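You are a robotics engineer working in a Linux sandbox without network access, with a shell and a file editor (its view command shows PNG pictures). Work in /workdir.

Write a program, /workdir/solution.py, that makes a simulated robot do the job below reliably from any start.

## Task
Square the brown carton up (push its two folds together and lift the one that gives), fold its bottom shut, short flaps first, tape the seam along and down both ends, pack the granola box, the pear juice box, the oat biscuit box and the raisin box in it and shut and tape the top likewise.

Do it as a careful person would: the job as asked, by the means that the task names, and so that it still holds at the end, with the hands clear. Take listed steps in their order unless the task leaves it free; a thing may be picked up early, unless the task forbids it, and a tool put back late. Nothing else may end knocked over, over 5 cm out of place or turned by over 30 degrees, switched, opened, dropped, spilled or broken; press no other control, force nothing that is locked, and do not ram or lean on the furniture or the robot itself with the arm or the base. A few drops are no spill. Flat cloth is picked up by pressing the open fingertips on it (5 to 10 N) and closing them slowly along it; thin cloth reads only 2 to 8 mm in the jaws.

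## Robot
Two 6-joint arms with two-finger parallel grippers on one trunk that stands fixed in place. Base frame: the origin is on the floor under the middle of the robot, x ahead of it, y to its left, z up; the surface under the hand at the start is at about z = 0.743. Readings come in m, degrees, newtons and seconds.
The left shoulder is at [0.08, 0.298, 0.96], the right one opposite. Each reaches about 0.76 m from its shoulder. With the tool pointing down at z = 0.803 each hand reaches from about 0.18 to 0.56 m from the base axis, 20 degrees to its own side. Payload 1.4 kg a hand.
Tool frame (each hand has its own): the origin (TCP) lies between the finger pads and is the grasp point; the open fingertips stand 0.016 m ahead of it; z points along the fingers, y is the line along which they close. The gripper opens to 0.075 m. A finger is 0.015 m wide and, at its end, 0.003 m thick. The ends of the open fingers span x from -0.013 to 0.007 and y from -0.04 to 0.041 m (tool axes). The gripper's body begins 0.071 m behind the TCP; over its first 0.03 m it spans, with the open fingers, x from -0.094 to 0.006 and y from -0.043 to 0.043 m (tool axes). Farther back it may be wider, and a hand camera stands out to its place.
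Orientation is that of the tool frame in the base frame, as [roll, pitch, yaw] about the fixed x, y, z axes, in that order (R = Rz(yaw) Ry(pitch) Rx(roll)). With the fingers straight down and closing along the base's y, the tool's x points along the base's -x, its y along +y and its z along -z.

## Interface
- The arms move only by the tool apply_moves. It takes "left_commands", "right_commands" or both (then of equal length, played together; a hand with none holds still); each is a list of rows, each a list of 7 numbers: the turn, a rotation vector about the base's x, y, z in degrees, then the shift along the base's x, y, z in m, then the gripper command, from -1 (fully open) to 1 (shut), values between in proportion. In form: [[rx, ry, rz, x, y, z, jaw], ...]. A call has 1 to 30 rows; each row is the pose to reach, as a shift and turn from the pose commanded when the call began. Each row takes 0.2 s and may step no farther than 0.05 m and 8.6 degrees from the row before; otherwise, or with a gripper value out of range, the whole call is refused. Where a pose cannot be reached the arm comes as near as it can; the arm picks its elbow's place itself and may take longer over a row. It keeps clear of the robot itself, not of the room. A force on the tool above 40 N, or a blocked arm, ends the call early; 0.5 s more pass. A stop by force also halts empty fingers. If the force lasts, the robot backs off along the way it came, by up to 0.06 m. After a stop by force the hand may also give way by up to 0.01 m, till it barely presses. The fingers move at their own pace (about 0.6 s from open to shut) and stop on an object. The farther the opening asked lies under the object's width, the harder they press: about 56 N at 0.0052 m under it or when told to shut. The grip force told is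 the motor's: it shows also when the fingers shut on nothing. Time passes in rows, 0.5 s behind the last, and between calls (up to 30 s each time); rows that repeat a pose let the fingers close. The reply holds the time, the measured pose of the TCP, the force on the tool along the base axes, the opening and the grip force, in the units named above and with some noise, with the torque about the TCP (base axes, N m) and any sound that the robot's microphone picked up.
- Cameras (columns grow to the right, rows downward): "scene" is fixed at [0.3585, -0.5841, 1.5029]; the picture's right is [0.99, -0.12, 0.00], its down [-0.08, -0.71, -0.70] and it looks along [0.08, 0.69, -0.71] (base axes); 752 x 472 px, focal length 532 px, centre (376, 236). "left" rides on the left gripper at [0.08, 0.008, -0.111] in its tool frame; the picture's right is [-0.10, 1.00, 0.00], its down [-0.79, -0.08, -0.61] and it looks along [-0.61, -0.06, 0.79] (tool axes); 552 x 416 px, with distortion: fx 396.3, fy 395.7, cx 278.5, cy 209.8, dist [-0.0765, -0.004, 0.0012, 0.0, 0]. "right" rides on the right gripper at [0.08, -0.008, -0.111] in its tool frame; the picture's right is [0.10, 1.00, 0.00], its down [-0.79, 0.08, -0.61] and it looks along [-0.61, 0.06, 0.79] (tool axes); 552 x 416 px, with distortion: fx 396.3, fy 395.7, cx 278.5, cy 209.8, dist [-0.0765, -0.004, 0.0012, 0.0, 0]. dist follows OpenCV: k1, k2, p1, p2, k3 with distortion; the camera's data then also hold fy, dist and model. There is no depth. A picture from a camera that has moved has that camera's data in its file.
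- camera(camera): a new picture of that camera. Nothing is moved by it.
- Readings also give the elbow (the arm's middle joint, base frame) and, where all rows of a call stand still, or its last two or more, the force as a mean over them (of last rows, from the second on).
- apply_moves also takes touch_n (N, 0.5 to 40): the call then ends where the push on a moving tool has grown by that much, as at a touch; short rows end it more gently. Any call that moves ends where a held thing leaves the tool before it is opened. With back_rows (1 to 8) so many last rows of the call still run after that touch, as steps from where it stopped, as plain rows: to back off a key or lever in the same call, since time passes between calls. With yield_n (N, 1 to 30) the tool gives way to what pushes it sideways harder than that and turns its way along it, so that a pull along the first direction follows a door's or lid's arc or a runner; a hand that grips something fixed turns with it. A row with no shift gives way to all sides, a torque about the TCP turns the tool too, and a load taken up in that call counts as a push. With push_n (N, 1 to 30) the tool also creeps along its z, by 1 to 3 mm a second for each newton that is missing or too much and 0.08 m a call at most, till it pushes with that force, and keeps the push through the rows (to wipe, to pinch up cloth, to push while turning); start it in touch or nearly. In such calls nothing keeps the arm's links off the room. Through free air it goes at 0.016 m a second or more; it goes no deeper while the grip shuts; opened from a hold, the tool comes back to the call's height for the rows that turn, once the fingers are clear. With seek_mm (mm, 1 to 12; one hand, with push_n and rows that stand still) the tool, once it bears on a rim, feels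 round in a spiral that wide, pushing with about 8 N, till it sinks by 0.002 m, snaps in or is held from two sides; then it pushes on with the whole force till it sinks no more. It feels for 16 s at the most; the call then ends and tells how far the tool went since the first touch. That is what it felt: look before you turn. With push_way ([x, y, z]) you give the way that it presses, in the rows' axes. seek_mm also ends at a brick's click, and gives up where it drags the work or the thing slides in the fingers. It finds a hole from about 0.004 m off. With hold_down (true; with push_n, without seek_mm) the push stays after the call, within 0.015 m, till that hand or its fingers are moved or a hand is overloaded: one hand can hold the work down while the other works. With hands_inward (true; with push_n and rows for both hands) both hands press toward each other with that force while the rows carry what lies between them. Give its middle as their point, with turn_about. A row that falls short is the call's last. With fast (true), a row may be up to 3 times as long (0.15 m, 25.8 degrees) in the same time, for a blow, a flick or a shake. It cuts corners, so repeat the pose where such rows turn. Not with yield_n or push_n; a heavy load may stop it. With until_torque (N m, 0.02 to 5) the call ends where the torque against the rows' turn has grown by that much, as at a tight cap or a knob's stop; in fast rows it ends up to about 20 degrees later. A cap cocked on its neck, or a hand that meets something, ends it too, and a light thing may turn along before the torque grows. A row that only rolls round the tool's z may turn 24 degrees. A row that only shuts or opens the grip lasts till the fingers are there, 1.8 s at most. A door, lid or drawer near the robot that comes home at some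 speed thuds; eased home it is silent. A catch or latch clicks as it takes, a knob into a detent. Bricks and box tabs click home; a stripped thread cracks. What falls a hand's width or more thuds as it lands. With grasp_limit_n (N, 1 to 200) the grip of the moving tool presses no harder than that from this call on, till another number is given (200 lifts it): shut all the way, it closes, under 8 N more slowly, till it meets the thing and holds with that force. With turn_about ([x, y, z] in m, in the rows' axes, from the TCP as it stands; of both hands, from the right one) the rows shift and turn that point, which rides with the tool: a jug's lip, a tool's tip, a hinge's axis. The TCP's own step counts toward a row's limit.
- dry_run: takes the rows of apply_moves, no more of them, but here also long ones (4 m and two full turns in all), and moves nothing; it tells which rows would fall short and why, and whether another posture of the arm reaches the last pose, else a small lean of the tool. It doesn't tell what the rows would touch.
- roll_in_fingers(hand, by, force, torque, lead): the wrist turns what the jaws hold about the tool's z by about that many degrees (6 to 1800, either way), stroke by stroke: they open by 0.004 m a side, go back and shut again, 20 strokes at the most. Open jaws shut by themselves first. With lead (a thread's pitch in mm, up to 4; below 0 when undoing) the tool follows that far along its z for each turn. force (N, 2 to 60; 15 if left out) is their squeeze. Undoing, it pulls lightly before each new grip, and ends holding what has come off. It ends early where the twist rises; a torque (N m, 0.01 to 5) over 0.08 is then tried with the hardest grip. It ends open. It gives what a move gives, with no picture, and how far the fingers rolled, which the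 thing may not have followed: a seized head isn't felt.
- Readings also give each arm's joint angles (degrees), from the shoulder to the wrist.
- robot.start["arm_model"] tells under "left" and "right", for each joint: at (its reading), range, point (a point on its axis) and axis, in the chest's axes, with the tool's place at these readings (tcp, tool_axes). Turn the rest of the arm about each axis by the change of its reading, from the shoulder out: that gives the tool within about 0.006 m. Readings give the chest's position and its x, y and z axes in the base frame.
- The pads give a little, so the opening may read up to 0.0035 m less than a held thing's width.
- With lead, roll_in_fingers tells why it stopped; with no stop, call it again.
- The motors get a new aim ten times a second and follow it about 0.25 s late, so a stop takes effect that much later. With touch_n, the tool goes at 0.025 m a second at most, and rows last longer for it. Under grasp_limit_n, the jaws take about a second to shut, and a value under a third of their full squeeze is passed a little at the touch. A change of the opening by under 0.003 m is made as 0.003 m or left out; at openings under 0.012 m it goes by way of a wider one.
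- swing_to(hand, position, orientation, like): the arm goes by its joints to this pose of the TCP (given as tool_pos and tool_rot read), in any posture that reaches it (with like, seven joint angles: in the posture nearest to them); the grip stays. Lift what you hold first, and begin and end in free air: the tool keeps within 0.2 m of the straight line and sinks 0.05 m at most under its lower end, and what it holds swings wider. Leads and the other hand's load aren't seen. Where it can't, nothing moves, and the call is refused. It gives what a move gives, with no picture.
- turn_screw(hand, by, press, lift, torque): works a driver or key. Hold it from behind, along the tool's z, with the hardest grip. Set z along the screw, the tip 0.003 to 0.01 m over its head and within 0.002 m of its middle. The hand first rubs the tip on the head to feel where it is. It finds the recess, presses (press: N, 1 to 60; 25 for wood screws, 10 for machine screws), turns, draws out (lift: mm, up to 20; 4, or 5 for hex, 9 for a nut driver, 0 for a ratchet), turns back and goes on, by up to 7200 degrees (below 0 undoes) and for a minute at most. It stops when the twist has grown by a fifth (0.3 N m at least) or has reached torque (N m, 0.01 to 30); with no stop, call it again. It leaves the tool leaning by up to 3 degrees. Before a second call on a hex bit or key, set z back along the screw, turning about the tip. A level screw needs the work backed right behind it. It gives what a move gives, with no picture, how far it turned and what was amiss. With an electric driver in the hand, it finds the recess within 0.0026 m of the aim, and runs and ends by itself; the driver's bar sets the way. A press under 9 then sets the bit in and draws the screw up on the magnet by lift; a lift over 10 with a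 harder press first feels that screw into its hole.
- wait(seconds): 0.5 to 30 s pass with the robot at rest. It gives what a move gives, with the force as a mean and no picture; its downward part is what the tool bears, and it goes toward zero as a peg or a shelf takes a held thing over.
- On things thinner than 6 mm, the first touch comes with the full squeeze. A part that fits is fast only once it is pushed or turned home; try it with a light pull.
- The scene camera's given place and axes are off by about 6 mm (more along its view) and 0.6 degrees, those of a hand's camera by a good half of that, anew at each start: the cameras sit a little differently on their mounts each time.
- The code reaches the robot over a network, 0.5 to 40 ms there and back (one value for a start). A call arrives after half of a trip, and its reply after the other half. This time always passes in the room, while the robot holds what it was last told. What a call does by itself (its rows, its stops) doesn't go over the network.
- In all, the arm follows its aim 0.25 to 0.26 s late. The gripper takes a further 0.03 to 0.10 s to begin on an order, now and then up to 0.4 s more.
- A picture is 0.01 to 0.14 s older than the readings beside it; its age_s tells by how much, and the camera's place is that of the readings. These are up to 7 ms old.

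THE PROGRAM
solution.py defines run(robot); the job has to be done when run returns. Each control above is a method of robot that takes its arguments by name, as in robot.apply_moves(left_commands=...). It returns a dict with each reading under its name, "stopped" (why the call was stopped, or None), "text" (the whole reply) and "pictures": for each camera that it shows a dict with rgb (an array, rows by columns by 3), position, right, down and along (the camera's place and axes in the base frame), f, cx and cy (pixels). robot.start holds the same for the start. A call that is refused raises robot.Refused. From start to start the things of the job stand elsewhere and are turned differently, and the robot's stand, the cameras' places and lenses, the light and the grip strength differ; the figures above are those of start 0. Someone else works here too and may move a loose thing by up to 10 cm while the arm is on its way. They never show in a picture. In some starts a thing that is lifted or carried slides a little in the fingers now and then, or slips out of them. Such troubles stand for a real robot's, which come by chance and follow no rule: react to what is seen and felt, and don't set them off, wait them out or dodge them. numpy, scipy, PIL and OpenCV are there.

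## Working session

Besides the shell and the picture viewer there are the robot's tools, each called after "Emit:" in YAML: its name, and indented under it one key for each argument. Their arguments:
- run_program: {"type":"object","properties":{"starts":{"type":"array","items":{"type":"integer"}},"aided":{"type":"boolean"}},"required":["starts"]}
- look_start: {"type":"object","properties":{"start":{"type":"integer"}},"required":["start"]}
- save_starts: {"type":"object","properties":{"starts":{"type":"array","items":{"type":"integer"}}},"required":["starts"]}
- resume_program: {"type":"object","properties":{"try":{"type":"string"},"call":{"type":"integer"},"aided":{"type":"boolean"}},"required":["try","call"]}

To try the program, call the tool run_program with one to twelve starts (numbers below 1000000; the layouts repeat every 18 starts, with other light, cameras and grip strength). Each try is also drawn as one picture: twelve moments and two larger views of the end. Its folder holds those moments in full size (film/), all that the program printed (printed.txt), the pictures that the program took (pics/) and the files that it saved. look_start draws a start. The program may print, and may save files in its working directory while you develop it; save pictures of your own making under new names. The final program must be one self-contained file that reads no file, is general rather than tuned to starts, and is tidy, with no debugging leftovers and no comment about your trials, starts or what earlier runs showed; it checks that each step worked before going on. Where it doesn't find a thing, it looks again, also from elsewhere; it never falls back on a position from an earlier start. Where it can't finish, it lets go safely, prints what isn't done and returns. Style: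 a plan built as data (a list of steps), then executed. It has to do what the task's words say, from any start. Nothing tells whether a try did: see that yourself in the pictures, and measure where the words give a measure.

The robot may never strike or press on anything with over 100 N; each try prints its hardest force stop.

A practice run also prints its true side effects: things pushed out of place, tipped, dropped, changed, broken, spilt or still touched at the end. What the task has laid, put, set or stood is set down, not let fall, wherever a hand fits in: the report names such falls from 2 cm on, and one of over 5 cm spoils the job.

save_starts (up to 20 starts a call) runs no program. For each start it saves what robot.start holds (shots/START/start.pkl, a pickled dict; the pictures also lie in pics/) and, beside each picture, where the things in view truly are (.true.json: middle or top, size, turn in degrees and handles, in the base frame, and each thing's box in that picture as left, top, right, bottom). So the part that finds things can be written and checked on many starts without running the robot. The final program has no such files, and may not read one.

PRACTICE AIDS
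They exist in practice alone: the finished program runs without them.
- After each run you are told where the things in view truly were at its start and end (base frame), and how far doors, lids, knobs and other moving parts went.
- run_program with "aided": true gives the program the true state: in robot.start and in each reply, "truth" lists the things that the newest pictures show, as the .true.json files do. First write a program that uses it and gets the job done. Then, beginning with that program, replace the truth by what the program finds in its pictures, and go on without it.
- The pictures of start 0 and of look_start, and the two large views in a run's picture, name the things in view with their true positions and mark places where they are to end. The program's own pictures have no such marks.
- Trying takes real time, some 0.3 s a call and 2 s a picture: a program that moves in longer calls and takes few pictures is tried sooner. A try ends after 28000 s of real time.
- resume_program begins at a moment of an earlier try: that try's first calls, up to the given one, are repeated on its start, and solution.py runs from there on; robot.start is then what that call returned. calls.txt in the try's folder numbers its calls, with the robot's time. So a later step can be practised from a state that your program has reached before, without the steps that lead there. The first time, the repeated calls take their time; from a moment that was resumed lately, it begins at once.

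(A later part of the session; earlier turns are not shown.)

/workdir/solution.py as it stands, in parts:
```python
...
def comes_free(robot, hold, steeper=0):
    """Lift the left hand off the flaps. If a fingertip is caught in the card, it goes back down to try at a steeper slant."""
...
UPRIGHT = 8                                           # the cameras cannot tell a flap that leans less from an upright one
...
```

```bash
cd /workdir && cat src/n_pack.py; cat ends.py ends2.py
```

```text
# ---------------------------------------------------------------- turning the carton over and packing it

def pivot_hold(bench, carton):
    """The room to spare and the hands' aims for tipping the carton on by 90 degrees.

    It hangs between two shut fingertips, off its middle so that its weight helps. Only nearly level fingers hold it.
    """
    shares = np.linspace(0, 1, 9)
    path = [replace(carton, place=carton.place + 0.02 * sin(180 * k) * UP, tip=carton.tip + 90 * k) for k in shares]
    x, z = (0.066, 0.0) if carton.tip < -90 else (0.01, 0.042)
    cone, dip, roll = combinations(range(-20, 36, 5), (0, 8), range(-90, 31, 30))
    stages, least = [{} for _ in path], min(map(bench.free_round, (path[0], path[-1])))
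    for hand, side in SIDE.items():
        aims = [Aim(c.at(x, side * (LENGTH + CARD) / 2, z),
                    slant(c.yaw - side * (90 - cone), dip, -side * (roll + min(60, 120 * k))), -side * c.R[:, 1])
                for c, k in zip(path, shares)]
        tests = aims[::2] + [aim.shifted(-0.03 * aim.force) for aim in (aims[0], aims[-1])]
        spare = bench.robot.comfort(hand, [(aim, bench.surroundings()) for aim in tests], 0.0) - sum(map(slips, aims))
        best = np.argmax(np.minimum(spare, ENOUGH) - (np.abs(cone) + dip) / 30000)
        least = min(least, spare[best])
        for stage, aim in zip(stages, aims):
            stage[hand] = aim[best]
    return least, stages


def turn_over(bench):
    """Turn the carton from its open end onto its taped bottom."""
    robot = bench.robot
    if not bench.carton.based:
        bench.carton = bench.last_seen = Carton(bench.carton.place, bench.carton.yaw, tip=-180.0, skew=0.0, based=True)
    while bench.carton.tip < 0:
        bring_carton(bench, (0.44, -0.04, 0), lambda *case: pivot_hold(*case)[0])
        start, stages = bench.carton, pivot_hold(bench, bench.carton)[1]
        robot.travel(bench.obstacles(), 0.0, **each(stages[0], lambda aim: aim.shifted(-0.03 * aim.force)))
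        robot.settle(*SIDE)
        held = [each(stage, lambda aim: replace(aim, force=9 * aim.force)) for stage in stages]
        robot.follow([stages[0], held[0]], step=0.005, rest=2)
        robot.follow(held[1:-1], step=0.015, turn=6, rest=0)
        bench.carton = replace(start, tip=start.tip + 90)
        robot.follow(held[-1:], step=0.005, rest=2)
        robot.follow([stages[-1], each(stages[-1], lambda aim: aim.shifted(-0.03 * aim.force))], step=0.012)
        bench.look()
        if bench.carton.tip == start.tip:
            raise Failed('the carton has not turned')


SLOTS = [(1, -1), (-1, -1), (1, 1), (-1, 1)]          # the corners of the carton's floor, in the order of filling
SWINGS = (0, -12, -24)                                # how the hand may lean across the carton as it comes in
UPRIGHT = 8                                           # the cameras cannot tell a flap that leans less from an upright one


def in_slot(box, slot):
    """A box in a corner of the carton, in the carton's axes."""
    row, end = slot
    return replace(box, place=vec(0.005 + 0.037 * row, end * (box.size[0] / 2 + 0.011), 1.5 * CARD - HEIGHT / 2), yaw=90 * end)


def on_table(carton, packed):
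    return Thing(packed.name, carton.at(*packed.place), carton.yaw + packed.yaw)


def way_in(carton, box, grasp, swing):
    """Aims that lower a box down the middle of the carton and then bring it into its corner, tilted a little."""
    x, y, _ = box.place
    tilt, aims = 1 if x < 0 else -18, []
    for across, back, rise, lean in ((0, 0.012, HEIGHT + FLAP + 0.02, swing), (0, 0.01, 0.13, swing / 2 - 4),
                                     (0, 0.006, 0.06, -9), (x, 0.003, 0.05, tilt), (x, 0, 0.026 * abs(sin(tilt)), tilt)):
        R = carton.R @ Ry(lean) @ Rz(box.yaw)
        place = carton.at(across, y - np.sign(y) * back, box.place[2] + rise)
        aims.append(Aim(place + turned(R, grasp.p), R @ grasp.R, point=ZERO))
    return aims


def ease_of_packing(bench, carton, box):
    """The room to spare on the way in, for each swing and each grasp."""
    carton = carton.folded(**{name: 0.0 for name, angle in carton.flaps.items() if abs(angle) < UPRIGHT})
    inside = carton.blocks(solid=False) + [replace(on_table(carton, other).blocks()[0], touchable=True)
                                           for other in bench.packed.values()]
    return np.array([bench.robot.comfort('left', [(aim, inside) for aim in way_in(carton, box, box_grasps(box), swing)], 0.06)
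                     for swing in SWINGS])


def room_to_pack(bench, carton):
    bench, spare = bench.imagined(), []
    for slot in SLOTS[len(bench.packed):]:
        box = in_slot(Thing(BOXES[0], ZERO, 0), slot)
        spare.append(ease_of_packing(bench, carton, box).max())
        bench.packed = {**bench.packed, slot: box}
        if spare[-1] < 0:
            break
    return 2 * min(spare)


def share_inside(bench, name):
    """The share of the carton's floor on which a box's colour shows from above."""
    carton = bench.carton
    side, swivel = combinations((-90, 90), (0, -20, 20))
    R = slant(carton.yaw + side + swivel, 120)
    aims = Aim(carton.at(0, 0, 0.31) - R @ CAMERA, R, point=ZERO)
    spare = bench.robot.comfort('left', [(aims, bench.surroundings())], FULL_OPENING)
    above = aims[np.argmax(np.minimum(spare, ENOUGH))]
    bench.robot.travel(bench.obstacles(), FULL_OPENING, left=above, right=bench.resting('right'))
    view = bench.view('left')
    x, y = combinations(np.linspace(-0.45, 0.45, 40), np.linspace(-0.47, 0.47, 56))
    return looks_like(name, sample(view.tones, view.project(carton.at(x * WIDTH, y * LENGTH, -0.015))[None]), SHADED_COLOUR).mean()


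def account_for(bench, name, let_go_inside):
    """Note a box that has left the jaws as packed, unless it lies on the table or is lost; tells whether it is packed."""
    if share_inside(bench, name) > 0.008 or (not bench.search(name) and let_go_inside):
        bench.packed[name] = in_slot(bench.things.pop(name), SLOTS[len(bench.packed)])
    return name in bench.packed


def put_in(bench, box, way):
    """Take a held box along a way into the carton, let it go there and draw the hand out."""
    robot, carton = bench.robot, bench.carton
    robot.travel(bench.surroundings(box.name) + carton.blocks(solid=False), pace=0.8, left=way[0])
    robot.settle('left')
    robot.move(step=0.015, turn=4, left=way[1:-1])
    robot.settle('left')
    lower(robot, 'left', way[-1])
    if robot.place('left')[2] > way[-1].p[2] + 0.018:
        off_the_wall = -0.012 * np.sign(box.place[1]) * carton.R[:, 1]
        robot.move(step=0.01, left=way[-2].shifted(off_the_wall))
        lower(robot, 'left', way[-1].shifted(off_the_wall))
    if norm(robot.place('left') - robot.aim('left').p) > 0.03:
        raise Failed(f'the {box.name} does not get down into the carton')
    let_go(bench, box.name, box.size[1] + 0.009)
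    robot.move(step=0.02, left=way[-2::-1])


def pack_a_box(bench):
    """Pack whichever box is the easiest to take."""
    robot = bench.robot
    if not bench.loose_boxes():
        return
    bring_carton(bench, (0.41, -0.03, -40), room_to_pack)
    carton, slot = bench.carton, SLOTS[len(bench.packed)]
    inside = {box.name: ease_of_packing(bench, carton, in_slot(box, slot)) for box in bench.loose_boxes()}
    if max(map(np.max, inside.values())) <= 0.003:
        raise Cramped('there is no room for the hand in the carton')

    def best_grasp(*boxes):
        ways = [way for box in boxes for way in both_ways(box)]
        spare = np.array([np.minimum(ease_of_grasps(bench, way), inside[way.name]) for way in ways])
        awkward = (np.abs(SWINGS)[:, None] + np.abs(BOX_LEAN - 30) - 400 * BOX_OFFSET) / 30000
        way, swing, grasp = np.unravel_index(np.argmax(spare - awkward), spare.shape)
        return (ways[way], box_grasps(ways[way])[grasp], SWINGS[swing]) if spare.max() > 0.003 else None

    if not best_grasp(*bench.loose_boxes()):
        if not any(move_box(bench, name, best_grasp) for name in inside):
            shift_carton(bench, carton.moved(-0.15 * bench.table.R[:, 1]))
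            move_box(bench, bench.loose_boxes()[0].name, lambda moved: moved.place[1] > 0.14)
            raise Failed('the carton was in the way of a box')
        bench.look()
        if miss_between(bench.carton, carton) > 0.025 or not best_grasp(*bench.loose_boxes()):
            raise Failed('the carton has been moved')
    box, grasp, swing = best_grasp(*bench.loose_boxes())
    bench.things[box.name] = box
    pick_up(bench, 'left', box.name, grasp)
    put_in(bench, in_slot(box, slot), way_in(bench.carton, in_slot(box, slot), grasp, swing))
    if not account_for(bench, box.name, True):
        raise Failed(f'the {box.name} is not in the carton')
    bench.look()
import sys,glob,json,numpy as np
from PIL import Image,ImageDraw
# ends.py runNo : per start the last left-camera picture (tape check of the top) -> v/a.png
D=sorted(glob.glob('runs/%s*'%sys.argv[1]),key=lambda d:int(d.split('start')[1])); W,H=400,301
M=Image.new('RGB',(4*W,H*-(-len(D)//4)))
for k,d in enumerate(D):
    f=sorted(glob.glob(d+'/pics/*_left.png'),key=lambda f:int(f.split('/')[-1].split('_')[0]))[-1]
    im=Image.open(f).convert('RGB').point(lambda x:255*(x/255)**.75).resize((W,H),Image.LANCZOS); ImageDraw.Draw(im).text((3,3),f[5:],fill='yellow'); M.paste(im,(k%4*W,k//4*H))
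M.save('v/a.png')
import sys,glob,json,numpy as np,cv2
from PIL import Image,ImageDraw
# ends2.py runNo : per start the last film frame, cropped round the carton -> v/b.png
D=sorted(glob.glob('runs/%s*'%sys.argv[1]),key=lambda d:int(d.split('start')[1])); W=390
M=Image.new('RGB',(4*W,300*-(-len(D)//4)))
for k,d in enumerate(D):
    f=sorted(glob.glob(d+'/film/*.png'))[-1]; j=json.load(open(d+'/pics/000_scene.json')) if glob.glob(d+'/pics/000_scene.json') else json.load(open(glob.glob(d+'/pics/*_scene.json')[0]))
    im=Image.open(f).convert('RGB'); s=im.width/752; p=np.array([.49,-.092,.79])-j['position']; u=np.array([p@j['right'],p@j['down']])/(p@j['along'])*j['f']+(j['cx'],j['cy'])
    im=im.crop(tuple(np.r_[u-(104,80),u+(104,80)]*s)).point(lambda x:255*(x/255)**.6).resize((W,300),Image.LANCZOS); ImageDraw.Draw(im).text((3,3),f[5:],fill='yellow'); M.paste(im,(k%4*W,k//4*300))
M.save('v/b.png')
```

```bash
cd /workdir && cat src/[a-y]_*.py > solution.py && python3 -c "import solution" && cp solution.py old/final_151.py
grep -n "truth\|open(" solution.py | head; wc -l solution.py
```

```text
1425:def spring_open(robot, stages):
1458:        spring_open(robot, stages)
2635 solution.py
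```

Emit:
run_program:
  starts: [248,251,252,253,254,255,256,257,258,259,260,261]

```text
start 248: the program ran to its end; ended at 1309 s after 686 calls; force stops 0; side effects: none; picture: runs/151_start248/film.png
truly, at the start (base frame, m): brown carton middle [0.406, -0.132, 0.745], turned -104.0 degrees; granola box middle [0.365, 0.134, 0.761], turned 25.0 degrees; brown carton inside top [0.362, -0.121, 0.832], turned -104.0 degrees; pear juice box middle [0.308, 0.313, 0.761], turned 147.0 degrees; oat biscuit box middle [0.606, 0.206, 0.758], turned 83.0 degrees; raisin box middle [0.521, 0.278, 0.755], turned 93.0 degrees; brown carton left bottom flap middle [0.327, -0.076, 0.752], turned to 0.0 degrees (shut 90.0, open 0.0); brown carton front bottom flap middle [0.315, -0.109, 0.745], turned to 0.0 degrees (shut 90.0, open 0.0); brown carton left wall middle [0.414, -0.098, 0.752], turned to 2.0 degrees (shut 90.0, open 0.0); brown carton back bottom flap middle [0.272, -0.274, 0.755], turned to 0.0 degrees (shut 90.0, open 0.0); brown carton back wall middle [0.363, -0.297, 0.755], turned to 178.0 degrees (shut 90.0, open 0.0); brown carton left top flap middle [0.502, -0.121, 0.752], turned to 0.0 degrees (shut 90.0, open 0.0); brown carton front top flap middle [0.497, -0.156, 0.745], turned to 0.0 degrees (shut 90.0, open 0.0); brown carton back top flap middle [0.454, -0.32, 0.755], turned to 0.0 degrees (shut 90.0, open 0.0)
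truly, at the end (base frame, m): brown carton middle [0.483, -0.095, 0.795], turned -43.0 degrees; brown carton back wall middle [0.365, -0.222, 0.795], turned to 90.1 degrees (shut 90.0, open 0.0); brown carton back top flap middle [0.394, -0.191, 0.846], turned to 90.2 degrees (shut 90.0, open 0.0); brown carton right top flap middle [0.481, -0.212, 0.842], turned to 90.0 degrees (shut 90.0, open 0.0)
truly, parts that move: brown carton left bottom flap turns from 90 (shut) to 0 (open) degrees: 0 at the start, -1.3 to 106.3 on the way, 89.7 at the end; brown carton front bottom flap turns from 90 (shut) to 0 (open) degrees: 0 at the start, -0.3 to 90.3 on the way, 90 at the end; brown carton left wall turns from 90 (shut) to 0 (open) degrees: 2 at the start, 2 to 135 on the way, 89.9 at the end; brown carton back bottom flap turns from 90 (shut) to 0 (open) degrees: 0 at the start, -8 to 90.3 on the way, 90 at the end; brown carton back wall turns from 90 (shut) to 0 (open) degrees: 178 at the start, 45 to 178 on the way, 90.1 at the end; brown carton left top flap turns from 90 (shut) to 0 (open) degrees: 0 at the start, 0 to 106.4 on the way, 90 at the end; brown carton front top flap turns from 90 (shut) to 0 (open) degrees: 0 at the start, -7.2 to 90.3 on the way, 90.3 at the end; brown carton back top flap turns from 90 (shut) to 0 (open) degrees: 0 at the start, -0.1 to 90.3 on the way, 90.2 at the end
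tape the bottom: the arms have stopped: stopped in row 5 (right hand): the held thing left the tool; the commanded pose is now the measured one

start 251: the program ran to its end; ended at 1650 s after 997 calls; force stops 0; side effects: none; picture: runs/151_start251/film.png
truly, at the start (base frame, m): brown carton middle [0.449, -0.088, 0.733], turned -69.0 degrees; granola box middle [0.242, 0.072, 0.749], turned -106.0 degrees; brown carton inside top [0.408, -0.104, 0.82], turned -69.0 degrees; pear juice box middle [0.348, 0.309, 0.749], turned -173.0 degrees; oat biscuit box middle [0.485, 0.124, 0.746], turned 19.0 degrees; raisin box middle [0.484, 0.245, 0.743], turned -112.0 degrees; brown carton left bottom flap middle [0.353, -0.087, 0.74], turned to 0.0 degrees (shut 90.0, open 0.0); brown carton front bottom flap middle [0.362, -0.121, 0.733], turned to 0.0 degrees (shut 90.0, open 0.0); brown carton left wall middle [0.437, -0.055, 0.74], turned to 2.0 degrees (shut 90.0, open 0.0); brown carton back bottom flap middle [0.423, -0.28, 0.743], turned to 0.0 degrees (shut 90.0, open 0.0); brown carton back wall middle [0.511, -0.246, 0.743], turned to 178.0 degrees (shut 90.0, open 0.0); brown carton left top flap middle [0.521, -0.022, 0.74], turned to 0.0 degrees (shut 90.0, open 0.0); brown carton front top flap middle [0.537, -0.054, 0.733], turned to 0.0 degrees (shut 90.0, open 0.0); brown carton back top flap middle [0.598, -0.212, 0.743], turned to 0.0 degrees (shut 90.0, open 0.0)
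truly, at the end (base frame, m): brown carton middle [0.514, -0.092, 0.784], turned -44.0 degrees; red tape gun middle [0.4, -0.558, 0.759], turned 0.0 degrees; brown carton back wall middle [0.393, -0.217, 0.784], turned to 90.2 degrees (shut 90.0, open 0.0); brown carton back top flap middle [0.423, -0.186, 0.834], turned to 90.2 degrees (shut 90.0, open 0.0)
truly, parts that move: brown carton left bottom flap turns from 90 (shut) to 0 (open) degrees: 0 at the start, -0.3 to 106 on the way, 89.7 at the end; brown carton front bottom flap turns from 90 (shut) to 0 (open) degrees: 0 at the start, -2.1 to 90.3 on the way, 90 at the end; brown carton left wall turns from 90 (shut) to 0 (open) degrees: 2 at the start, 2 to 135 on the way, 89.8 at the end; brown carton back bottom flap turns from 90 (shut) to 0 (open) degrees: 0 at the start, -9.5 to 90.3 on the way, 90 at the end; brown carton back wall turns from 90 (shut) to 0 (open) degrees: 178 at the start, 45 to 178 on the way, 90.2 at the end; brown carton left top flap turns from 90 (shut) to 0 (open) degrees: 0 at the start, -0.3 to 106.2 on the way, 90 at the end; brown carton front top flap turns from 90 (shut) to 0 (open) degrees: 0 at the start, -7.1 to 90.3 on the way, 90.3 at the end; brown carton back top flap turns from 90 (shut) to 0 (open) degrees: 0 at the start, -0.6 to 90.3 on the way, 90.2 at the end
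tape the top: the arms have stopped: stopped in row 15 (right hand): the held thing left the tool; the commanded pose is now the measured one
put the tape gun back: the tape gun is not found
put the tape gun back: the tape gun is not found
put the tape gun back: the tape gun has been moved
put the tape gun back: the tape gun is not found
put the tape gun back: the tape gun is not found
put the tape gun back: the tape gun is not found
put the tape gun back: the tape gun is not found
put the tape gun back: the tape gun is not found
put the tape gun back: the tape gun is not found
put the tape gun back: the tape gun is not found
Not done: put the tape gun back

start 252: the program ran to its end; ended at 1238 s after 632 calls; force stops 0; side effects: none; picture: runs/151_start252/film.png
truly, at the start (base frame, m): brown carton middle [0.381, 0.049, 0.743], turned -70.0 degrees; granola box middle [0.296, 0.315, 0.759], turned -62.0 degrees; brown carton inside top [0.339, 0.034, 0.83], turned -70.0 degrees; pear juice box middle [0.433, 0.293, 0.759], turned -133.0 degrees; oat biscuit box middle [0.577, 0.228, 0.756], turned -107.0 degrees; raisin box middle [0.52, 0.382, 0.753], turned -83.0 degrees; brown carton front bottom flap middle [0.293, 0.017, 0.743], turned to 0.0 degrees (shut 90.0, open 0.0); brown carton left bottom flap middle [0.284, 0.051, 0.75], turned to 0.0 degrees (shut 90.0, open 0.0); brown carton left wall middle [0.369, 0.082, 0.75], turned to 2.0 degrees (shut 90.0, open 0.0); brown carton back bottom flap middle [0.351, -0.143, 0.753], turned to 0.0 degrees (shut 90.0, open 0.0); brown carton right bottom flap middle [0.367, -0.174, 0.746], turned to -0.0 degrees (shut 90.0, open 0.0); brown carton back wall middle [0.439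, -0.11, 0.753], turned to 178.0 degrees (shut 90.0, open 0.0); brown carton right wall middle [0.451, -0.144, 0.746], turned to 2.0 degrees (shut 90.0, open 0.0); brown carton left top flap middle [0.453, 0.113, 0.75], turned to 0.0 degrees (shut 90.0, open 0.0); brown carton front top flap middle [0.469, 0.081, 0.743], turned to 0.0 degrees (shut 90.0, open 0.0); brown carton back top flap middle [0.527, -0.078, 0.753], turned to 0.0 degrees (shut 90.0, open 0.0)
truly, at the end (base frame, m): brown carton middle [0.486, -0.09, 0.794], turned -43.0 degrees; brown carton back wall middle [0.369, -0.218, 0.794], turned to 90.3 degrees (shut 90.0, open 0.0); brown carton back top flap middle [0.398, -0.187, 0.844], turned to 90.2 degrees (shut 90.0, open 0.0)
truly, parts that move: brown carton front bottom flap turns from 90 (shut) to 0 (open) degrees: 0 at the start, -2.6 to 90.3 on the way, 90 at the end; brown carton left bottom flap turns from 90 (shut) to 0 (open) degrees: 0 at the start, -0.5 to 106.9 on the way, 89.7 at the end; brown carton left wall turns from 90 (shut) to 0 (open) degrees: 2 at the start, 2 to 135 on the way, 89.7 at the end; brown carton back bottom flap turns from 90 (shut) to 0 (open) degrees: 0 at the start, -8.6 to 90.3 on the way, 90 at the end; brown carton right bottom flap turns from 90 (shut) to 0 (open) degrees: -0 at the start, -0 to 106.6 on the way, 89.7 at the end; brown carton back wall turns from 90 (shut) to 0 (open) degrees: 178 at the start, 45 to 178 on the way, 90.3 at the end; brown carton right wall turns from 90 (shut) to 0 (open) degrees: 2 at the start, 2 to 91.3 on the way, 89.7 at the end; brown carton left top flap turns from 90 (shut) to 0 (open) degrees: 0 at the start, -1 to 106.8 on the way, 90 at the end

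start 253: the program ran to its end; ended at 1292 s after 654 calls; force stops 0; side effects: none; picture: runs/151_start253/film.png
truly, at the start (base frame, m): granola box middle [0.382, 0.074, 0.766], turned 20.0 degrees; brown carton inside top [0.481, -0.087, 0.837], turned -124.0 degrees; pear juice box middle [0.448, 0.277, 0.766], turned 77.0 degrees; oat biscuit box middle [0.602, 0.085, 0.763], turned 1.0 degrees; raisin box middle [0.626, 0.318, 0.76], turned 176.0 degrees; brown carton back bottom flap middle [0.346, -0.201, 0.76], turned to 0.0 degrees (shut 90.0, open 0.0); brown carton front bottom flap middle [0.44, -0.06, 0.75], turned to 0.0 degrees (shut 90.0, open 0.0); brown carton right bottom flap middle [0.329, -0.232, 0.753], turned to -0.0 degrees (shut 90.0, open 0.0); brown carton left bottom flap middle [0.463, -0.033, 0.757], turned to 0.0 degrees (shut 90.0, open 0.0); brown carton back wall middle [0.424, -0.253, 0.76], turned to 178.0 degrees (shut 90.0, open 0.0); brown carton right wall middle [0.404, -0.283, 0.753], turned to 2.0 degrees (shut 90.0, open 0.0); brown carton left wall middle [0.538, -0.083, 0.757], turned to 2.0 degrees (shut 90.0, open 0.0); brown carton back top flap middle [0.502, -0.305, 0.76], turned to 0.0 degrees (shut 90.0, open 0.0); brown carton right top flap middle [0.479, -0.332, 0.753], turned to -0.0 degrees (shut 90.0, open 0.0); brown carton front top flap middle [0.596, -0.164, 0.75], turned to 0.0 degrees (shut 90.0, open 0.0); brown carton left top flap middle [0.612, -0.133, 0.757], turned to 0.0 degrees (shut 90.0, open 0.0)
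truly, at the end (base frame, m): brown carton middle [0.483, -0.093, 0.801], turned -43.0 degrees; red tape gun middle [0.421, -0.521, 0.777], turned 2.0 degrees; brown carton back wall middle [0.365, -0.221, 0.801], turned to 90.2 degrees (shut 90.0, open 0.0); brown carton back top flap middle [0.394, -0.189, 0.851], turned to 90.2 degrees (shut 90.0, open 0.0); brown carton right top flap middle [0.482, -0.211, 0.848], turned to 89.9 degrees (shut 90.0, open 0.0)
truly, parts that move: brown carton back bottom flap turns from 90 (shut) to 0 (open) degrees: 0 at the start, -8.4 to 90.3 on the way, 90 at the end; brown carton front bottom flap turns from 90 (shut) to 0 (open) degrees: 0 at the start, 0 to 90.3 on the way, 90 at the end; brown carton right bottom flap turns from 90 (shut) to 0 (open) degrees: -0 at the start, -0 to 107.2 on the way, 89.7 at the end; brown carton left bottom flap turns from 90 (shut) to 0 (open) degrees: 0 at the start, 0 to 106.9 on the way, 89.7 at the end; brown carton back wall turns from 90 (shut) to 0 (open) degrees: 178 at the start, 45 to 178 on the way, 90.2 at the end; brown carton right wall turns from 90 (shut) to 0 (open) degrees: 2 at the start, 2 to 135 on the way, 89.8 at the end; brown carton left wall turns from 90 (shut) to 0 (open) degrees: 2 at the start, 2 to 135 on the way, 89.8 at the end; brown carton back top flap turns from 90 (shut) to 0 (open) degrees: 0 at the start, -0.6 to 90.3 on the way, 90.2 at the end
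pack a box: the carton was in the way of a box

start 254: the program ran to its end; ended at 1322 s after 697 calls; force stops 0; side effects: none; picture: runs/151_start254/film.png
truly, at the start (base frame, m): brown carton middle [0.521, -0.154, 0.748], turned -104.0 degrees; granola box middle [0.525, 0.086, 0.765], turned 45.0 degrees; brown carton inside top [0.478, -0.144, 0.835], turned -104.0 degrees; pear juice box middle [0.515, 0.224, 0.765], turned -29.0 degrees; oat biscuit box middle [0.678, 0.029, 0.762], turned 21.0 degrees; raisin box middle [0.666, 0.144, 0.759], turned 98.0 degrees; brown carton front bottom flap middle [0.43, -0.132, 0.748], turned to 0.0 degrees (shut 90.0, open 0.0); brown carton left bottom flap middle [0.442, -0.099, 0.755], turned to 0.0 degrees (shut 90.0, open 0.0); brown carton back bottom flap middle [0.39, -0.297, 0.758], turned to 0.0 degrees (shut 90.0, open 0.0); brown carton right bottom flap middle [0.385, -0.332, 0.751], turned to -0.0 degrees (shut 90.0, open 0.0); brown carton left wall middle [0.53, -0.12, 0.755], turned to 2.0 degrees (shut 90.0, open 0.0); brown carton back wall middle [0.481, -0.32, 0.758], turned to 178.0 degrees (shut 90.0, open 0.0); brown carton right wall middle [0.473, -0.354, 0.751], turned to 2.0 degrees (shut 90.0, open 0.0); brown carton left top flap middle [0.617, -0.142, 0.755], turned to 0.0 degrees (shut 90.0, open 0.0); brown carton front top flap middle [0.612, -0.177, 0.748], turned to 0.0 degrees (shut 90.0, open 0.0); brown carton back top flap middle [0.572, -0.342, 0.758], turned to 0.0 degrees (shut 90.0, open 0.0)
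truly, at the end (base frame, m): brown carton middle [0.488, -0.094, 0.799], turned -48.0 degrees; brown carton back wall middle [0.361, -0.211, 0.799], turned to 90.3 degrees (shut 90.0, open 0.0); brown carton back top flap middle [0.393, -0.182, 0.85], turned to 90.2 degrees (shut 90.0, open 0.0)
truly, parts that move: brown carton front bottom flap turns from 90 (shut) to 0 (open) degrees: 0 at the start, 0 to 90.3 on the way, 90 at the end; brown carton left bottom flap turns from 90 (shut) to 0 (open) degrees: 0 at the start, -0.8 to 106.9 on the way, 89.7 at the end; brown carton back bottom flap turns from 90 (shut) to 0 (open) degrees: 0 at the start, -7.6 to 90.3 on the way, 90 at the end; brown carton right bottom flap turns from 90 (shut) to 0 (open) degrees: -0 at the start, -0 to 106.9 on the way, 89.7 at the end; brown carton left wall turns from 90 (shut) to 0 (open) degrees: 2 at the start, 2 to 135 on the way, 89.7 at the end; brown carton back wall turns from 90 (shut) to 0 (open) degrees: 178 at the start, 45 to 178 on the way, 90.3 at the end; brown carton right wall turns from 90 (shut) to 0 (open) degrees: 2 at the start, 2 to 135 on the way, 89.7 at the end; brown carton left top flap turns from 90 (shut) to 0 (open) degrees: 0 at the start, 0 to 106.9 on the way, 89.9 at the end
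pack a box: the raisin box has been moved

start 255: the program ran to its end; ended at 1322 s after 665 calls; force stops 0; side effects: none; picture: runs/151_start255/film.png
truly, at the start (base frame, m): brown carton middle [0.484, -0.186, 0.748], turned -100.0 degrees; granola box middle [0.429, 0.091, 0.764], turned 172.0 degrees; brown carton inside top [0.44, -0.178, 0.835], turned -100.0 degrees; pear juice box middle [0.491, 0.217, 0.764], turned -103.0 degrees; oat biscuit box middle [0.663, 0.006, 0.761], turned 170.0 degrees; raisin box middle [0.556, 0.002, 0.758], turned -91.0 degrees; brown carton front bottom flap middle [0.391, -0.169, 0.748], turned to 0.0 degrees (shut 90.0, open 0.0); brown carton left bottom flap middle [0.401, -0.136, 0.755], turned to 0.0 degrees (shut 90.0, open 0.0); brown carton back bottom flap middle [0.362, -0.337, 0.758], turned to 0.0 degrees (shut 90.0, open 0.0); brown carton left wall middle [0.49, -0.151, 0.755], turned to 2.0 degrees (shut 90.0, open 0.0); brown carton right bottom flap middle [0.36, -0.372, 0.751], turned to -0.0 degrees (shut 90.0, open 0.0); brown carton back wall middle [0.455, -0.353, 0.758], turned to 178.0 degrees (shut 90.0, open 0.0); brown carton right wall middle [0.449, -0.388, 0.751], turned to 2.0 degrees (shut 90.0, open 0.0); brown carton left top flap middle [0.578, -0.166, 0.755], turned to 0.0 degrees (shut 90.0, open 0.0); brown carton front top flap middle [0.576, -0.202, 0.748], turned to 0.0 degrees (shut 90.0, open 0.0); brown carton back top flap middle [0.547, -0.369, 0.758], turned to 0.0 degrees (shut 90.0, open 0.0)
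truly, at the end (base frame, m): brown carton middle [0.492, -0.094, 0.799], turned -45.0 degrees; brown carton back wall middle [0.369, -0.217, 0.799], turned to 90.1 degrees (shut 90.0, open 0.0); brown carton back top flap middle [0.4, -0.186, 0.849], turned to 90.2 degrees (shut 90.0, open 0.0); red tape gun middle [0.423, -0.628, 0.775], turned 1.0 degrees
truly, parts that move: brown carton front bottom flap turns from 90 (shut) to 0 (open) degrees: 0 at the start, -0.6 to 90.3 on the way, 90 at the end; brown carton left bottom flap turns from 90 (shut) to 0 (open) degrees: 0 at the start, -0.9 to 106.7 on the way, 89.7 at the end; brown carton back bottom flap turns from 90 (shut) to 0 (open) degrees: 0 at the start, -8.4 to 90.3 on the way, 90 at the end; brown carton left wall turns from 90 (shut) to 0 (open) degrees: 2 at the start, 2 to 135 on the way, 89.9 at the end; brown carton right bottom flap turns from 90 (shut) to 0 (open) degrees: -0 at the start, -0 to 107 on the way, 89.7 at the end; brown carton back wall turns from 90 (shut) to 0 (open) degrees: 178 at the start, 45 to 178 on the way, 90.1 at the end; brown carton right wall turns from 90 (shut) to 0 (open) degrees: 2 at the start, 2 to 135 on the way, 89.9 at the end; brown carton left top flap turns from 90 (shut) to 0 (open) degrees: 0 at the start, 0 to 106.9 on the way, 89.9 at the end

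start 256: the program ran to its end; ended at 1478 s after 795 calls; force stops 0; side effects: none; picture: runs/151_start256/film.png
truly, at the start (base frame, m): brown carton middle [0.505, -0.282, 0.744], turned -80.0 degrees; granola box middle [0.441, -0.017, 0.76], turned -67.0 degrees; brown carton inside top [0.462, -0.29, 0.83], turned -80.0 degrees; pear juice box middle [0.522, 0.103, 0.76], turned -131.0 degrees; oat biscuit box middle [0.594, -0.067, 0.757], turned 130.0 degrees; raisin box middle [0.649, 0.049, 0.754], turned -95.0 degrees; brown carton left bottom flap middle [0.411, -0.264, 0.751], turned to 0.0 degrees (shut 90.0, open 0.0); brown carton front bottom flap middle [0.413, -0.299, 0.744], turned to 0.0 degrees (shut 90.0, open 0.0); brown carton left wall middle [0.499, -0.248, 0.751], turned to 2.0 degrees (shut 90.0, open 0.0); brown carton back bottom flap middle [0.443, -0.466, 0.753], turned to 0.0 degrees (shut 90.0, open 0.0); brown carton left top flap middle [0.588, -0.232, 0.751], turned to 0.0 degrees (shut 90.0, open 0.0); brown carton front top flap middle [0.598, -0.265, 0.744], turned to 0.0 degrees (shut 90.0, open 0.0); brown carton back wall middle [0.536, -0.449, 0.753], turned to 178.0 degrees (shut 90.0, open 0.0); brown carton back top flap middle [0.628, -0.433, 0.753], turned to 0.0 degrees (shut 90.0, open 0.0)
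truly, at the end (base frame, m): brown carton middle [0.491, -0.083, 0.794], turned -43.0 degrees; brown carton back wall middle [0.373, -0.21, 0.794], turned to 90.2 degrees (shut 90.0, open 0.0); brown carton back top flap middle [0.402, -0.179, 0.845], turned to 90.2 degrees (shut 90.0, open 0.0)
truly, parts that move: brown carton left bottom flap turns from 90 (shut) to 0 (open) degrees: 0 at the start, -0.7 to 106.9 on the way, 89.7 at the end; brown carton front bottom flap turns from 90 (shut) to 0 (open) degrees: 0 at the start, -1.8 to 90.3 on the way, 90 at the end; brown carton left wall turns from 90 (shut) to 0 (open) degrees: 2 at the start, 2 to 135 on the way, 89.8 at the end; brown carton back bottom flap turns from 90 (shut) to 0 (open) degrees: 0 at the start, -8.4 to 90.3 on the way, 90 at the end; brown carton left top flap turns from 90 (shut) to 0 (open) degrees: 0 at the start, -2 to 106.5 on the way, 89.9 at the end; brown carton front top flap turns from 90 (shut) to 0 (open) degrees: 0 at the start, -8 to 90.3 on the way, 90.1 at the end; brown carton back wall turns from 90 (shut) to 0 (open) degrees: 178 at the start, 45 to 178 on the way, 90.2 at the end; brown carton back top flap turns from 90 (shut) to 0 (open) degrees: 0 at the start, -0.4 to 90.3 on the way, 90.2 at the end
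tape the bottom: the arms have stopped: stopped in row 6 (right hand): the held thing left the tool; the commanded pose is now the measured one

start 257: the program ran to its end; ended at 1378 s after 739 calls; force stops 0; side effects: none; picture: runs/151_start257/film.png
truly, at the start (base frame, m): granola box middle [0.457, -0.068, 0.752], turned -99.0 degrees; brown carton inside top [0.42, -0.248, 0.823], turned -101.0 degrees; pear juice box middle [0.517, 0.076, 0.752], turned 100.0 degrees; oat biscuit box middle [0.692, -0.052, 0.749], turned -109.0 degrees; raisin box middle [0.614, 0.085, 0.746], turned 103.0 degrees; brown carton front bottom flap middle [0.372, -0.239, 0.736], turned to 0.0 degrees (shut 90.0, open 0.0); brown carton left bottom flap middle [0.382, -0.205, 0.743], turned to 0.0 degrees (shut 90.0, open 0.0); brown carton back bottom flap middle [0.34, -0.406, 0.746], turned to 0.0 degrees (shut 90.0, open 0.0); brown carton left wall middle [0.47, -0.222, 0.743], turned to 2.0 degrees (shut 90.0, open 0.0); brown carton back wall middle [0.433, -0.423, 0.746], turned to 178.0 degrees (shut 90.0, open 0.0); brown carton left top flap middle [0.559, -0.238, 0.743], turned to 0.0 degrees (shut 90.0, open 0.0); brown carton front top flap middle [0.556, -0.274, 0.736], turned to 0.0 degrees (shut 90.0, open 0.0); brown carton back top flap middle [0.525, -0.44, 0.746], turned to 0.0 degrees (shut 90.0, open 0.0)
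truly, at the end (base frame, m): brown carton middle [0.507, -0.092, 0.787], turned -42.0 degrees; brown carton back wall middle [0.391, -0.222, 0.787], turned to 90.2 degrees (shut 90.0, open 0.0); brown carton back top flap middle [0.42, -0.189, 0.837], turned to 90.2 degrees (shut 90.0, open 0.0)
truly, parts that move: brown carton front bottom flap turns from 90 (shut) to 0 (open) degrees: 0 at the start, -3.8 to 90.3 on the way, 90 at the end; brown carton left bottom flap turns from 90 (shut) to 0 (open) degrees: 0 at the start, -1.6 to 108.8 on the way, 89.7 at the end; brown carton back bottom flap turns from 90 (shut) to 0 (open) degrees: 0 at the start, -7.6 to 90.3 on the way, 90 at the end; brown carton left wall turns from 90 (shut) to 0 (open) degrees: 2 at the start, 2 to 135 on the way, 89.8 at the end; brown carton back wall turns from 90 (shut) to 0 (open) degrees: 178 at the start, 45 to 178 on the way, 90.2 at the end; brown carton left top flap turns from 90 (shut) to 0 (open) degrees: 0 at the start, -0.4 to 107.1 on the way, 89.9 at the end; brown carton front top flap turns from 90 (shut) to 0 (open) degrees: 0 at the start, -8.7 to 90.3 on the way, 90 at the end; brown carton back top flap turns from 90 (shut) to 0 (open) degrees: 0 at the start, -0.6 to 90.3 on the way, 90.2 at the end

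start 258: the program ran to its end; ended at 1264 s after 649 calls; force stops 0; side effects: none; picture: runs/151_start258/film.png
truly, at the start (base frame, m): brown carton middle [0.402, -0.086, 0.737], turned -83.0 degrees; granola box middle [0.474, 0.133, 0.753], turned 169.0 degrees; brown carton inside top [0.358, -0.092, 0.823], turned -83.0 degrees; pear juice box middle [0.35, 0.105, 0.753], turned 166.0 degrees; oat biscuit box middle [0.487, 0.321, 0.75], turned -23.0 degrees; raisin box middle [0.331, 0.196, 0.747], turned 13.0 degrees; brown carton left bottom flap middle [0.308, -0.063, 0.744], turned to 0.0 degrees (shut 90.0, open 0.0); brown carton front bottom flap middle [0.309, -0.098, 0.737], turned to 0.0 degrees (shut 90.0, open 0.0); brown carton left wall middle [0.398, -0.051, 0.744], turned to 2.0 degrees (shut 90.0, open 0.0); brown carton left top flap middle [0.487, -0.04, 0.744], turned to 0.0 degrees (shut 90.0, open 0.0); brown carton front top flap middle [0.495, -0.075, 0.737], turned to 0.0 degrees (shut 90.0, open 0.0); brown carton back bottom flap middle [0.33, -0.267, 0.746], turned to 0.0 degrees (shut 90.0, open 0.0); brown carton back wall middle [0.423, -0.255, 0.746], turned to 178.0 degrees (shut 90.0, open 0.0); brown carton back top flap middle [0.516, -0.243, 0.746], turned to 0.0 degrees (shut 90.0, open 0.0)
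truly, at the end (base frame, m): brown carton middle [0.482, -0.088, 0.787], turned -43.0 degrees; brown carton back wall middle [0.364, -0.215, 0.787], turned to 90.3 degrees (shut 90.0, open 0.0); brown carton back top flap middle [0.393, -0.184, 0.838], turned to 90.2 degrees (shut 90.0, open 0.0); red tape gun middle [0.477, -0.526, 0.764], turned 17.0 degrees
truly, parts that move: brown carton left bottom flap turns from 90 (shut) to 0 (open) degrees: 0 at the start, -0.6 to 107.2 on the way, 89.7 at the end; brown carton front bottom flap turns from 90 (shut) to 0 (open) degrees: 0 at the start, 0 to 90.3 on the way, 90 at the end; brown carton left wall turns from 90 (shut) to 0 (open) degrees: 2 at the start, 2 to 135 on the way, 89.7 at the end; brown carton left top flap turns from 90 (shut) to 0 (open) degrees: 0 at the start, 0 to 106 on the way, 90 at the end; brown carton front top flap turns from 90 (shut) to 0 (open) degrees: 0 at the start, -9.6 to 90.3 on the way, 89.9 at the end; brown carton back bottom flap turns from 90 (shut) to 0 (open) degrees: 0 at the start, -8.8 to 90.3 on the way, 90 at the end; brown carton back wall turns from 90 (shut) to 0 (open) degrees: 178 at the start, 45 to 178 on the way, 90.3 at the end; brown carton back top flap turns from 90 (shut) to 0 (open) degrees: 0 at the start, -1.5 to 90.3 on the way, 90.2 at the end
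tape the bottom: the arms have stopped: stopped in row 16 (right hand): the held thing left the tool; the commanded pose is now the measured one

start 259: the program ran to its end; ended at 1359 s after 702 calls; force stops 0; side effects: none; picture: runs/151_start259/film.png
truly, at the start (base frame, m): brown carton middle [0.374, -0.223, 0.742], turned -72.0 degrees; granola box middle [0.455, 0.072, 0.758], turned 160.0 degrees; brown carton inside top [0.332, -0.237, 0.829], turned -72.0 degrees; pear juice box middle [0.431, 0.187, 0.758], turned 52.0 degrees; oat biscuit box middle [0.611, 0.049, 0.755], turned 30.0 degrees; raisin box middle [0.744, 0.069, 0.752], turned 168.0 degrees; brown carton left wall middle [0.363, -0.189, 0.749], turned to 2.0 degrees (shut 90.0, open 0.0); brown carton left bottom flap middle [0.278, -0.218, 0.749], turned to 0.0 degrees (shut 90.0, open 0.0); brown carton front bottom flap middle [0.285, -0.252, 0.742], turned to 0.0 degrees (shut 90.0, open 0.0); brown carton left top flap middle [0.448, -0.161, 0.749], turned to 0.0 degrees (shut 90.0, open 0.0); brown carton front top flap middle [0.463, -0.193, 0.742], turned to 0.0 degrees (shut 90.0, open 0.0); brown carton back wall middle [0.428, -0.384, 0.752], turned to 178.0 degrees (shut 90.0, open 0.0); brown carton back bottom flap middle [0.339, -0.413, 0.752], turned to 0.0 degrees (shut 90.0, open 0.0); brown carton back top flap middle [0.517, -0.354, 0.752], turned to 0.0 degrees (shut 90.0, open 0.0); red tape gun middle [0.428, -0.602, 0.769], turned 9.0 degrees
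truly, at the end (base frame, m): brown carton middle [0.493, -0.09, 0.793], turned -45.0 degrees; brown carton back wall middle [0.37, -0.213, 0.793], turned to 90.2 degrees (shut 90.0, open 0.0); brown carton back top flap middle [0.401, -0.183, 0.843], turned to 90.2 degrees (shut 90.0, open 0.0); red tape gun middle [0.428, -0.603, 0.769], turned 9.0 degrees
truly, parts that move: brown carton left wall turns from 90 (shut) to 0 (open) degrees: 2 at the start, 2 to 135 on the way, 89.8 at the end; brown carton left bottom flap turns from 90 (shut) to 0 (open) degrees: 0 at the start, 0 to 108.4 on the way, 89.7 at the end; brown carton front bottom flap turns from 90 (shut) to 0 (open) degrees: 0 at the start, -0.8 to 90.3 on the way, 90 at the end; brown carton left top flap turns from 90 (shut) to 0 (open) degrees: 0 at the start, 0 to 106.6 on the way, 90 at the end; brown carton front top flap turns from 90 (shut) to 0 (open) degrees: 0 at the start, -6.5 to 90.3 on the way, 90.3 at the end; brown carton back wall turns from 90 (shut) to 0 (open) degrees: 178 at the start, 45 to 178 on the way, 90.2 at the end; brown carton back bottom flap turns from 90 (shut) to 0 (open) degrees: 0 at the start, -9.3 to 90.3 on the way, 90 at the end; brown carton back top flap turns from 90 (shut) to 0 (open) degrees: 0 at the start, -0.6 to 90.3 on the way, 90.2 at the end

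start 260: the program ran to its end; ended at 1328 s after 676 calls; force stops 2, the hardest at 40 N; side effects: none; picture: runs/151_start260/film.png
truly, at the start (base frame, m): brown carton middle [0.52, -0.119, 0.744], turned -95.0 degrees; granola box middle [0.469, 0.092, 0.761], turned -4.0 degrees; brown carton inside top [0.475, -0.114, 0.831], turned -95.0 degrees; pear juice box middle [0.456, 0.198, 0.761], turned 29.0 degrees; oat biscuit box middle [0.599, 0.143, 0.758], turned -136.0 degrees; raisin box middle [0.708, 0.174, 0.755], turned 159.0 degrees; brown carton front bottom flap middle [0.426, -0.11, 0.744], turned to 0.0 degrees (shut 90.0, open 0.0); brown carton back bottom flap middle [0.41, -0.279, 0.754], turned to 0.0 degrees (shut 90.0, open 0.0); brown carton left bottom flap middle [0.433, -0.075, 0.751], turned to 0.0 degrees (shut 90.0, open 0.0); brown carton back wall middle [0.504, -0.288, 0.754], turned to 178.0 degrees (shut 90.0, open 0.0); brown carton left wall middle [0.523, -0.084, 0.751], turned to 2.0 degrees (shut 90.0, open 0.0); brown carton front top flap middle [0.613, -0.127, 0.744], turned to 0.0 degrees (shut 90.0, open 0.0); brown carton back top flap middle [0.597, -0.296, 0.754], turned to 0.0 degrees (shut 90.0, open 0.0); brown carton left top flap middle [0.613, -0.092, 0.751], turned to 0.0 degrees (shut 90.0, open 0.0)
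truly, at the end (base frame, m): brown carton middle [0.48, -0.089, 0.795], turned -44.0 degrees; brown carton back wall middle [0.36, -0.214, 0.795], turned to 90.4 degrees (shut 90.0, open 0.0); brown carton back top flap middle [0.39, -0.183, 0.845], turned to 90.2 degrees (shut 90.0, open 0.0); brown carton right top flap middle [0.477, -0.207, 0.842], turned to 89.9 degrees (shut 90.0, open 0.0)
truly, parts that move: brown carton front bottom flap turns from 90 (shut) to 0 (open) degrees: 0 at the start, -1.2 to 90.3 on the way, 90 at the end; brown carton back bottom flap turns from 90 (shut) to 0 (open) degrees: 0 at the start, -8.4 to 90.3 on the way, 90 at the end; brown carton left bottom flap turns from 90 (shut) to 0 (open) degrees: 0 at the start, 0 to 106.5 on the way, 89.7 at the end; brown carton back wall turns from 90 (shut) to 0 (open) degrees: 178 at the start, 45 to 178 on the way, 90.4 at the end; brown carton left wall turns from 90 (shut) to 0 (open) degrees: 2 at the start, 2 to 135 on the way, 89.6 at the end; brown carton front top flap turns from 90 (shut) to 0 (open) degrees: 0 at the start, -9.1 to 90.3 on the way, 90 at the end; brown carton back top flap turns from 90 (shut) to 0 (open) degrees: 0 at the start, -1.5 to 90.3 on the way, 90.2 at the end; brown carton left top flap turns from 90 (shut) to 0 (open) degrees: 0 at the start, -0.4 to 106.1 on the way, 89.9 at the end
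square the carton up: the arms have stopped: stopped in row 14 (left hand): the force on the tool passed its limit at 40 N (the readings are from after the stop); the commanded pose is now the measured one
square the carton up: the arms have stopped: stopped in row 12 (left hand): the force on the tool passed its limit at 40 N (the readings are from after the stop); the commanded pose is now the measured one

start 261: the program ran to its end; ended at 1417 s after 733 calls; force stops 0; side effects: none; picture: runs/151_start261/film.png
truly, at the start (base frame, m): brown carton middle [0.365, -0.075, 0.747], turned 9.0 degrees; granola box middle [0.4, 0.212, 0.764], turned 151.0 degrees; brown carton inside top [0.371, -0.119, 0.834], turned 9.0 degrees; pear juice box middle [0.235, 0.341, 0.764], turned -132.0 degrees; oat biscuit box middle [0.328, 0.377, 0.761], turned 97.0 degrees; raisin box middle [0.472, 0.366, 0.758], turned -48.0 degrees; brown carton left wall middle [0.33, -0.08, 0.754], turned to 2.0 degrees (shut 90.0, open 0.0); brown carton left top flap middle [0.316, 0.009, 0.754], turned to 0.0 degrees (shut 90.0, open 0.0); brown carton front top flap middle [0.351, 0.018, 0.747], turned to 0.0 degrees (shut 90.0, open 0.0); brown carton left bottom flap middle [0.343, -0.169, 0.754], turned to 0.0 degrees (shut 90.0, open 0.0); brown carton front bottom flap middle [0.379, -0.167, 0.747], turned to 0.0 degrees (shut 90.0, open 0.0); brown carton back wall middle [0.533, -0.049, 0.757], turned to 178.0 degrees (shut 90.0, open 0.0); brown carton back top flap middle [0.519, 0.044, 0.757], turned to 0.0 degrees (shut 90.0, open 0.0); brown carton back bottom flap middle [0.547, -0.142, 0.757], turned to 0.0 degrees (shut 90.0, open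 0.0); brown carton right top flap middle [0.554, 0.045, 0.75], turned to -0.0 degrees (shut 90.0, open 0.0); brown carton right bottom flap middle [0.581, -0.133, 0.75], turned to 0.0 degrees (shut 90.0, open 0.0)
truly, at the end (base frame, m): brown carton middle [0.486, -0.093, 0.798], turned -46.0 degrees; brown carton back wall middle [0.364, -0.216, 0.798], turned to 91.1 degrees (shut 90.0, open 0.0); brown carton back top flap middle [0.395, -0.186, 0.849], turned to 90.2 degrees (shut 90.0, open 0.0)
truly, parts that move: brown carton left wall turns from 90 (shut) to 0 (open) degrees: 2 at the start, 2 to 135 on the way, 88.9 at the end; brown carton left top flap turns from 90 (shut) to 0 (open) degrees: 0 at the start, -2.8 to 107.1 on the way, 89.9 at the end; brown carton front top flap turns from 90 (shut) to 0 (open) degrees: 0 at the start, -7.9 to 90.3 on the way, 90.2 at the end; brown carton left bottom flap turns from 90 (shut) to 0 (open) degrees: 0 at the start, -0.4 to 107.6 on the way, 89.7 at the end; brown carton front bottom flap turns from 90 (shut) to 0 (open) degrees: 0 at the start, -2 to 90.3 on the way, 90.1 at the end; brown carton back wall turns from 90 (shut) to 0 (open) degrees: 178 at the start, 45 to 178 on the way, 91.1 at the end; brown carton back top flap turns from 90 (shut) to 0 (open) degrees: 0 at the start, -0.3 to 90.3 on the way, 90.2 at the end; brown carton back bottom flap turns from 90 (shut) to 0 (open) degrees: 0 at the start, -8.7 to 90.3 on the way, 90 at the end
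tape the bottom: the tape gun sits askew in the jaws
pack a box: the pear juice box has been moved
pack a box: the pear juice box has been moved
```

```bash
cd /workdir && python3 ends.py 151 && python3 ends2.py 151; ls runs/151_start251/pics | wc -l; awk '$2>1180' runs/151_start251/calls.txt | cut -c1-110 | head -120
```

```text
840
599 1182.5 s apply_moves
600 1182.5 s camera
601 1182.5 s camera
602 1182.5 s camera
603 1184.7 s apply_moves
604 1184.7 s camera
605 1184.8 s camera
606 1187.0 s apply_moves
607 1187.0 s camera
608 1187.0 s camera
609 1189.2 s apply_moves
610 1189.2 s camera
611 1189.2 s camera
612 1191.4 s apply_moves
613 1191.4 s camera
614 1191.4 s camera
615 1191.5 s camera
616 1196.2 s apply_moves
617 1196.2 s camera
618 1196.2 s camera
619 1200.0 s apply_moves
620 1200.0 s camera
621 1200.0 s camera
622 1202.6 s apply_moves
623 1202.6 s camera
624 1202.7 s camera
625 1205.3 s apply_moves
626 1205.3 s camera
627 1205.3 s camera
628 1205.3 s camera
629 1210.4 s apply_moves
630 1210.5 s camera
631 1210.5 s camera
632 1210.5 s camera
633 1211.8 s apply_moves
634 1211.9 s camera
635 1211.9 s camera
636 1211.9 s camera
637 1218.1 s apply_moves
638 1218.1 s camera
639 1218.2 s camera
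640 1223.6 s apply_moves
641 1223.6 s camera
642 1223.6 s camera
643 1223.7 s camera
644 1225.8 s apply_moves
645 1225.9 s camera
646 1225.9 s camera
647 1228.0 s apply_moves
648 1228.1 s camera
649 1228.1 s camera
650 1230.3 s apply_moves
651 1230.3 s camera
652 1230.3 s camera
653 1232.5 s apply_moves
654 1232.5 s camera
655 1232.6 s camera
656 1232.6 s camera
657 1237.2 s apply_moves
658 1237.2 s camera
659 1237.2 s camera
660 1241.0 s apply_moves
661 1241.0 s camera
662 1241.1 s camera
663 1243.7 s apply_moves
664 1243.7 s camera
665 1243.7 s camera
666 1246.3 s apply_moves
667 1246.3 s camera
668 1246.3 s camera
669 1246.4 s camera
670 1251.9 s apply_moves
671 1255.3 s apply_moves
672 1257.1 s apply_moves
673 1257.1 s camera
674 1257.1 s camera
675 1257.2 s camera
676 1263.2 s apply_moves
677 1263.2 s camera
678 1263.2 s camera
679 1268.8 s apply_moves
680 1268.8 s camera
681 1268.8 s camera
682 1268.8 s camera
683 1271.0 s apply_moves
684 1271.1 s camera
685 1271.1 s camera
686 1273.5 s apply_moves
687 1273.5 s camera
688 1273.5 s camera
689 1275.7 s apply_moves
690 1275.7 s camera
691 1275.7 s camera
692 1277.9 s apply_moves
693 1277.9 s camera
694 1278.0 s camera
695 1278.0 s camera
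696 1282.8 s apply_moves
697 1282.8 s camera
698 1282.8 s camera
699 1286.4 s apply_moves
700 1286.5 s camera
701 1286.5 s camera
702 1289.0 s apply_moves
703 1289.1 s camera
704 1289.1 s camera
705 1291.7 s apply_moves
706 1291.7 s camera
707 1291.7 s camera
708 1291.8 s camera
709 1297.3 s apply_moves
710 1300.8 s apply_moves
711 1302.7 s apply_moves
712 1302.7 s camera
713 1302.7 s camera
714 1302.8 s camera
715 1308.7 s apply_moves
716 1308.7 s camera
717 1308.8 s camera
718 1313.6 s apply_moves
```

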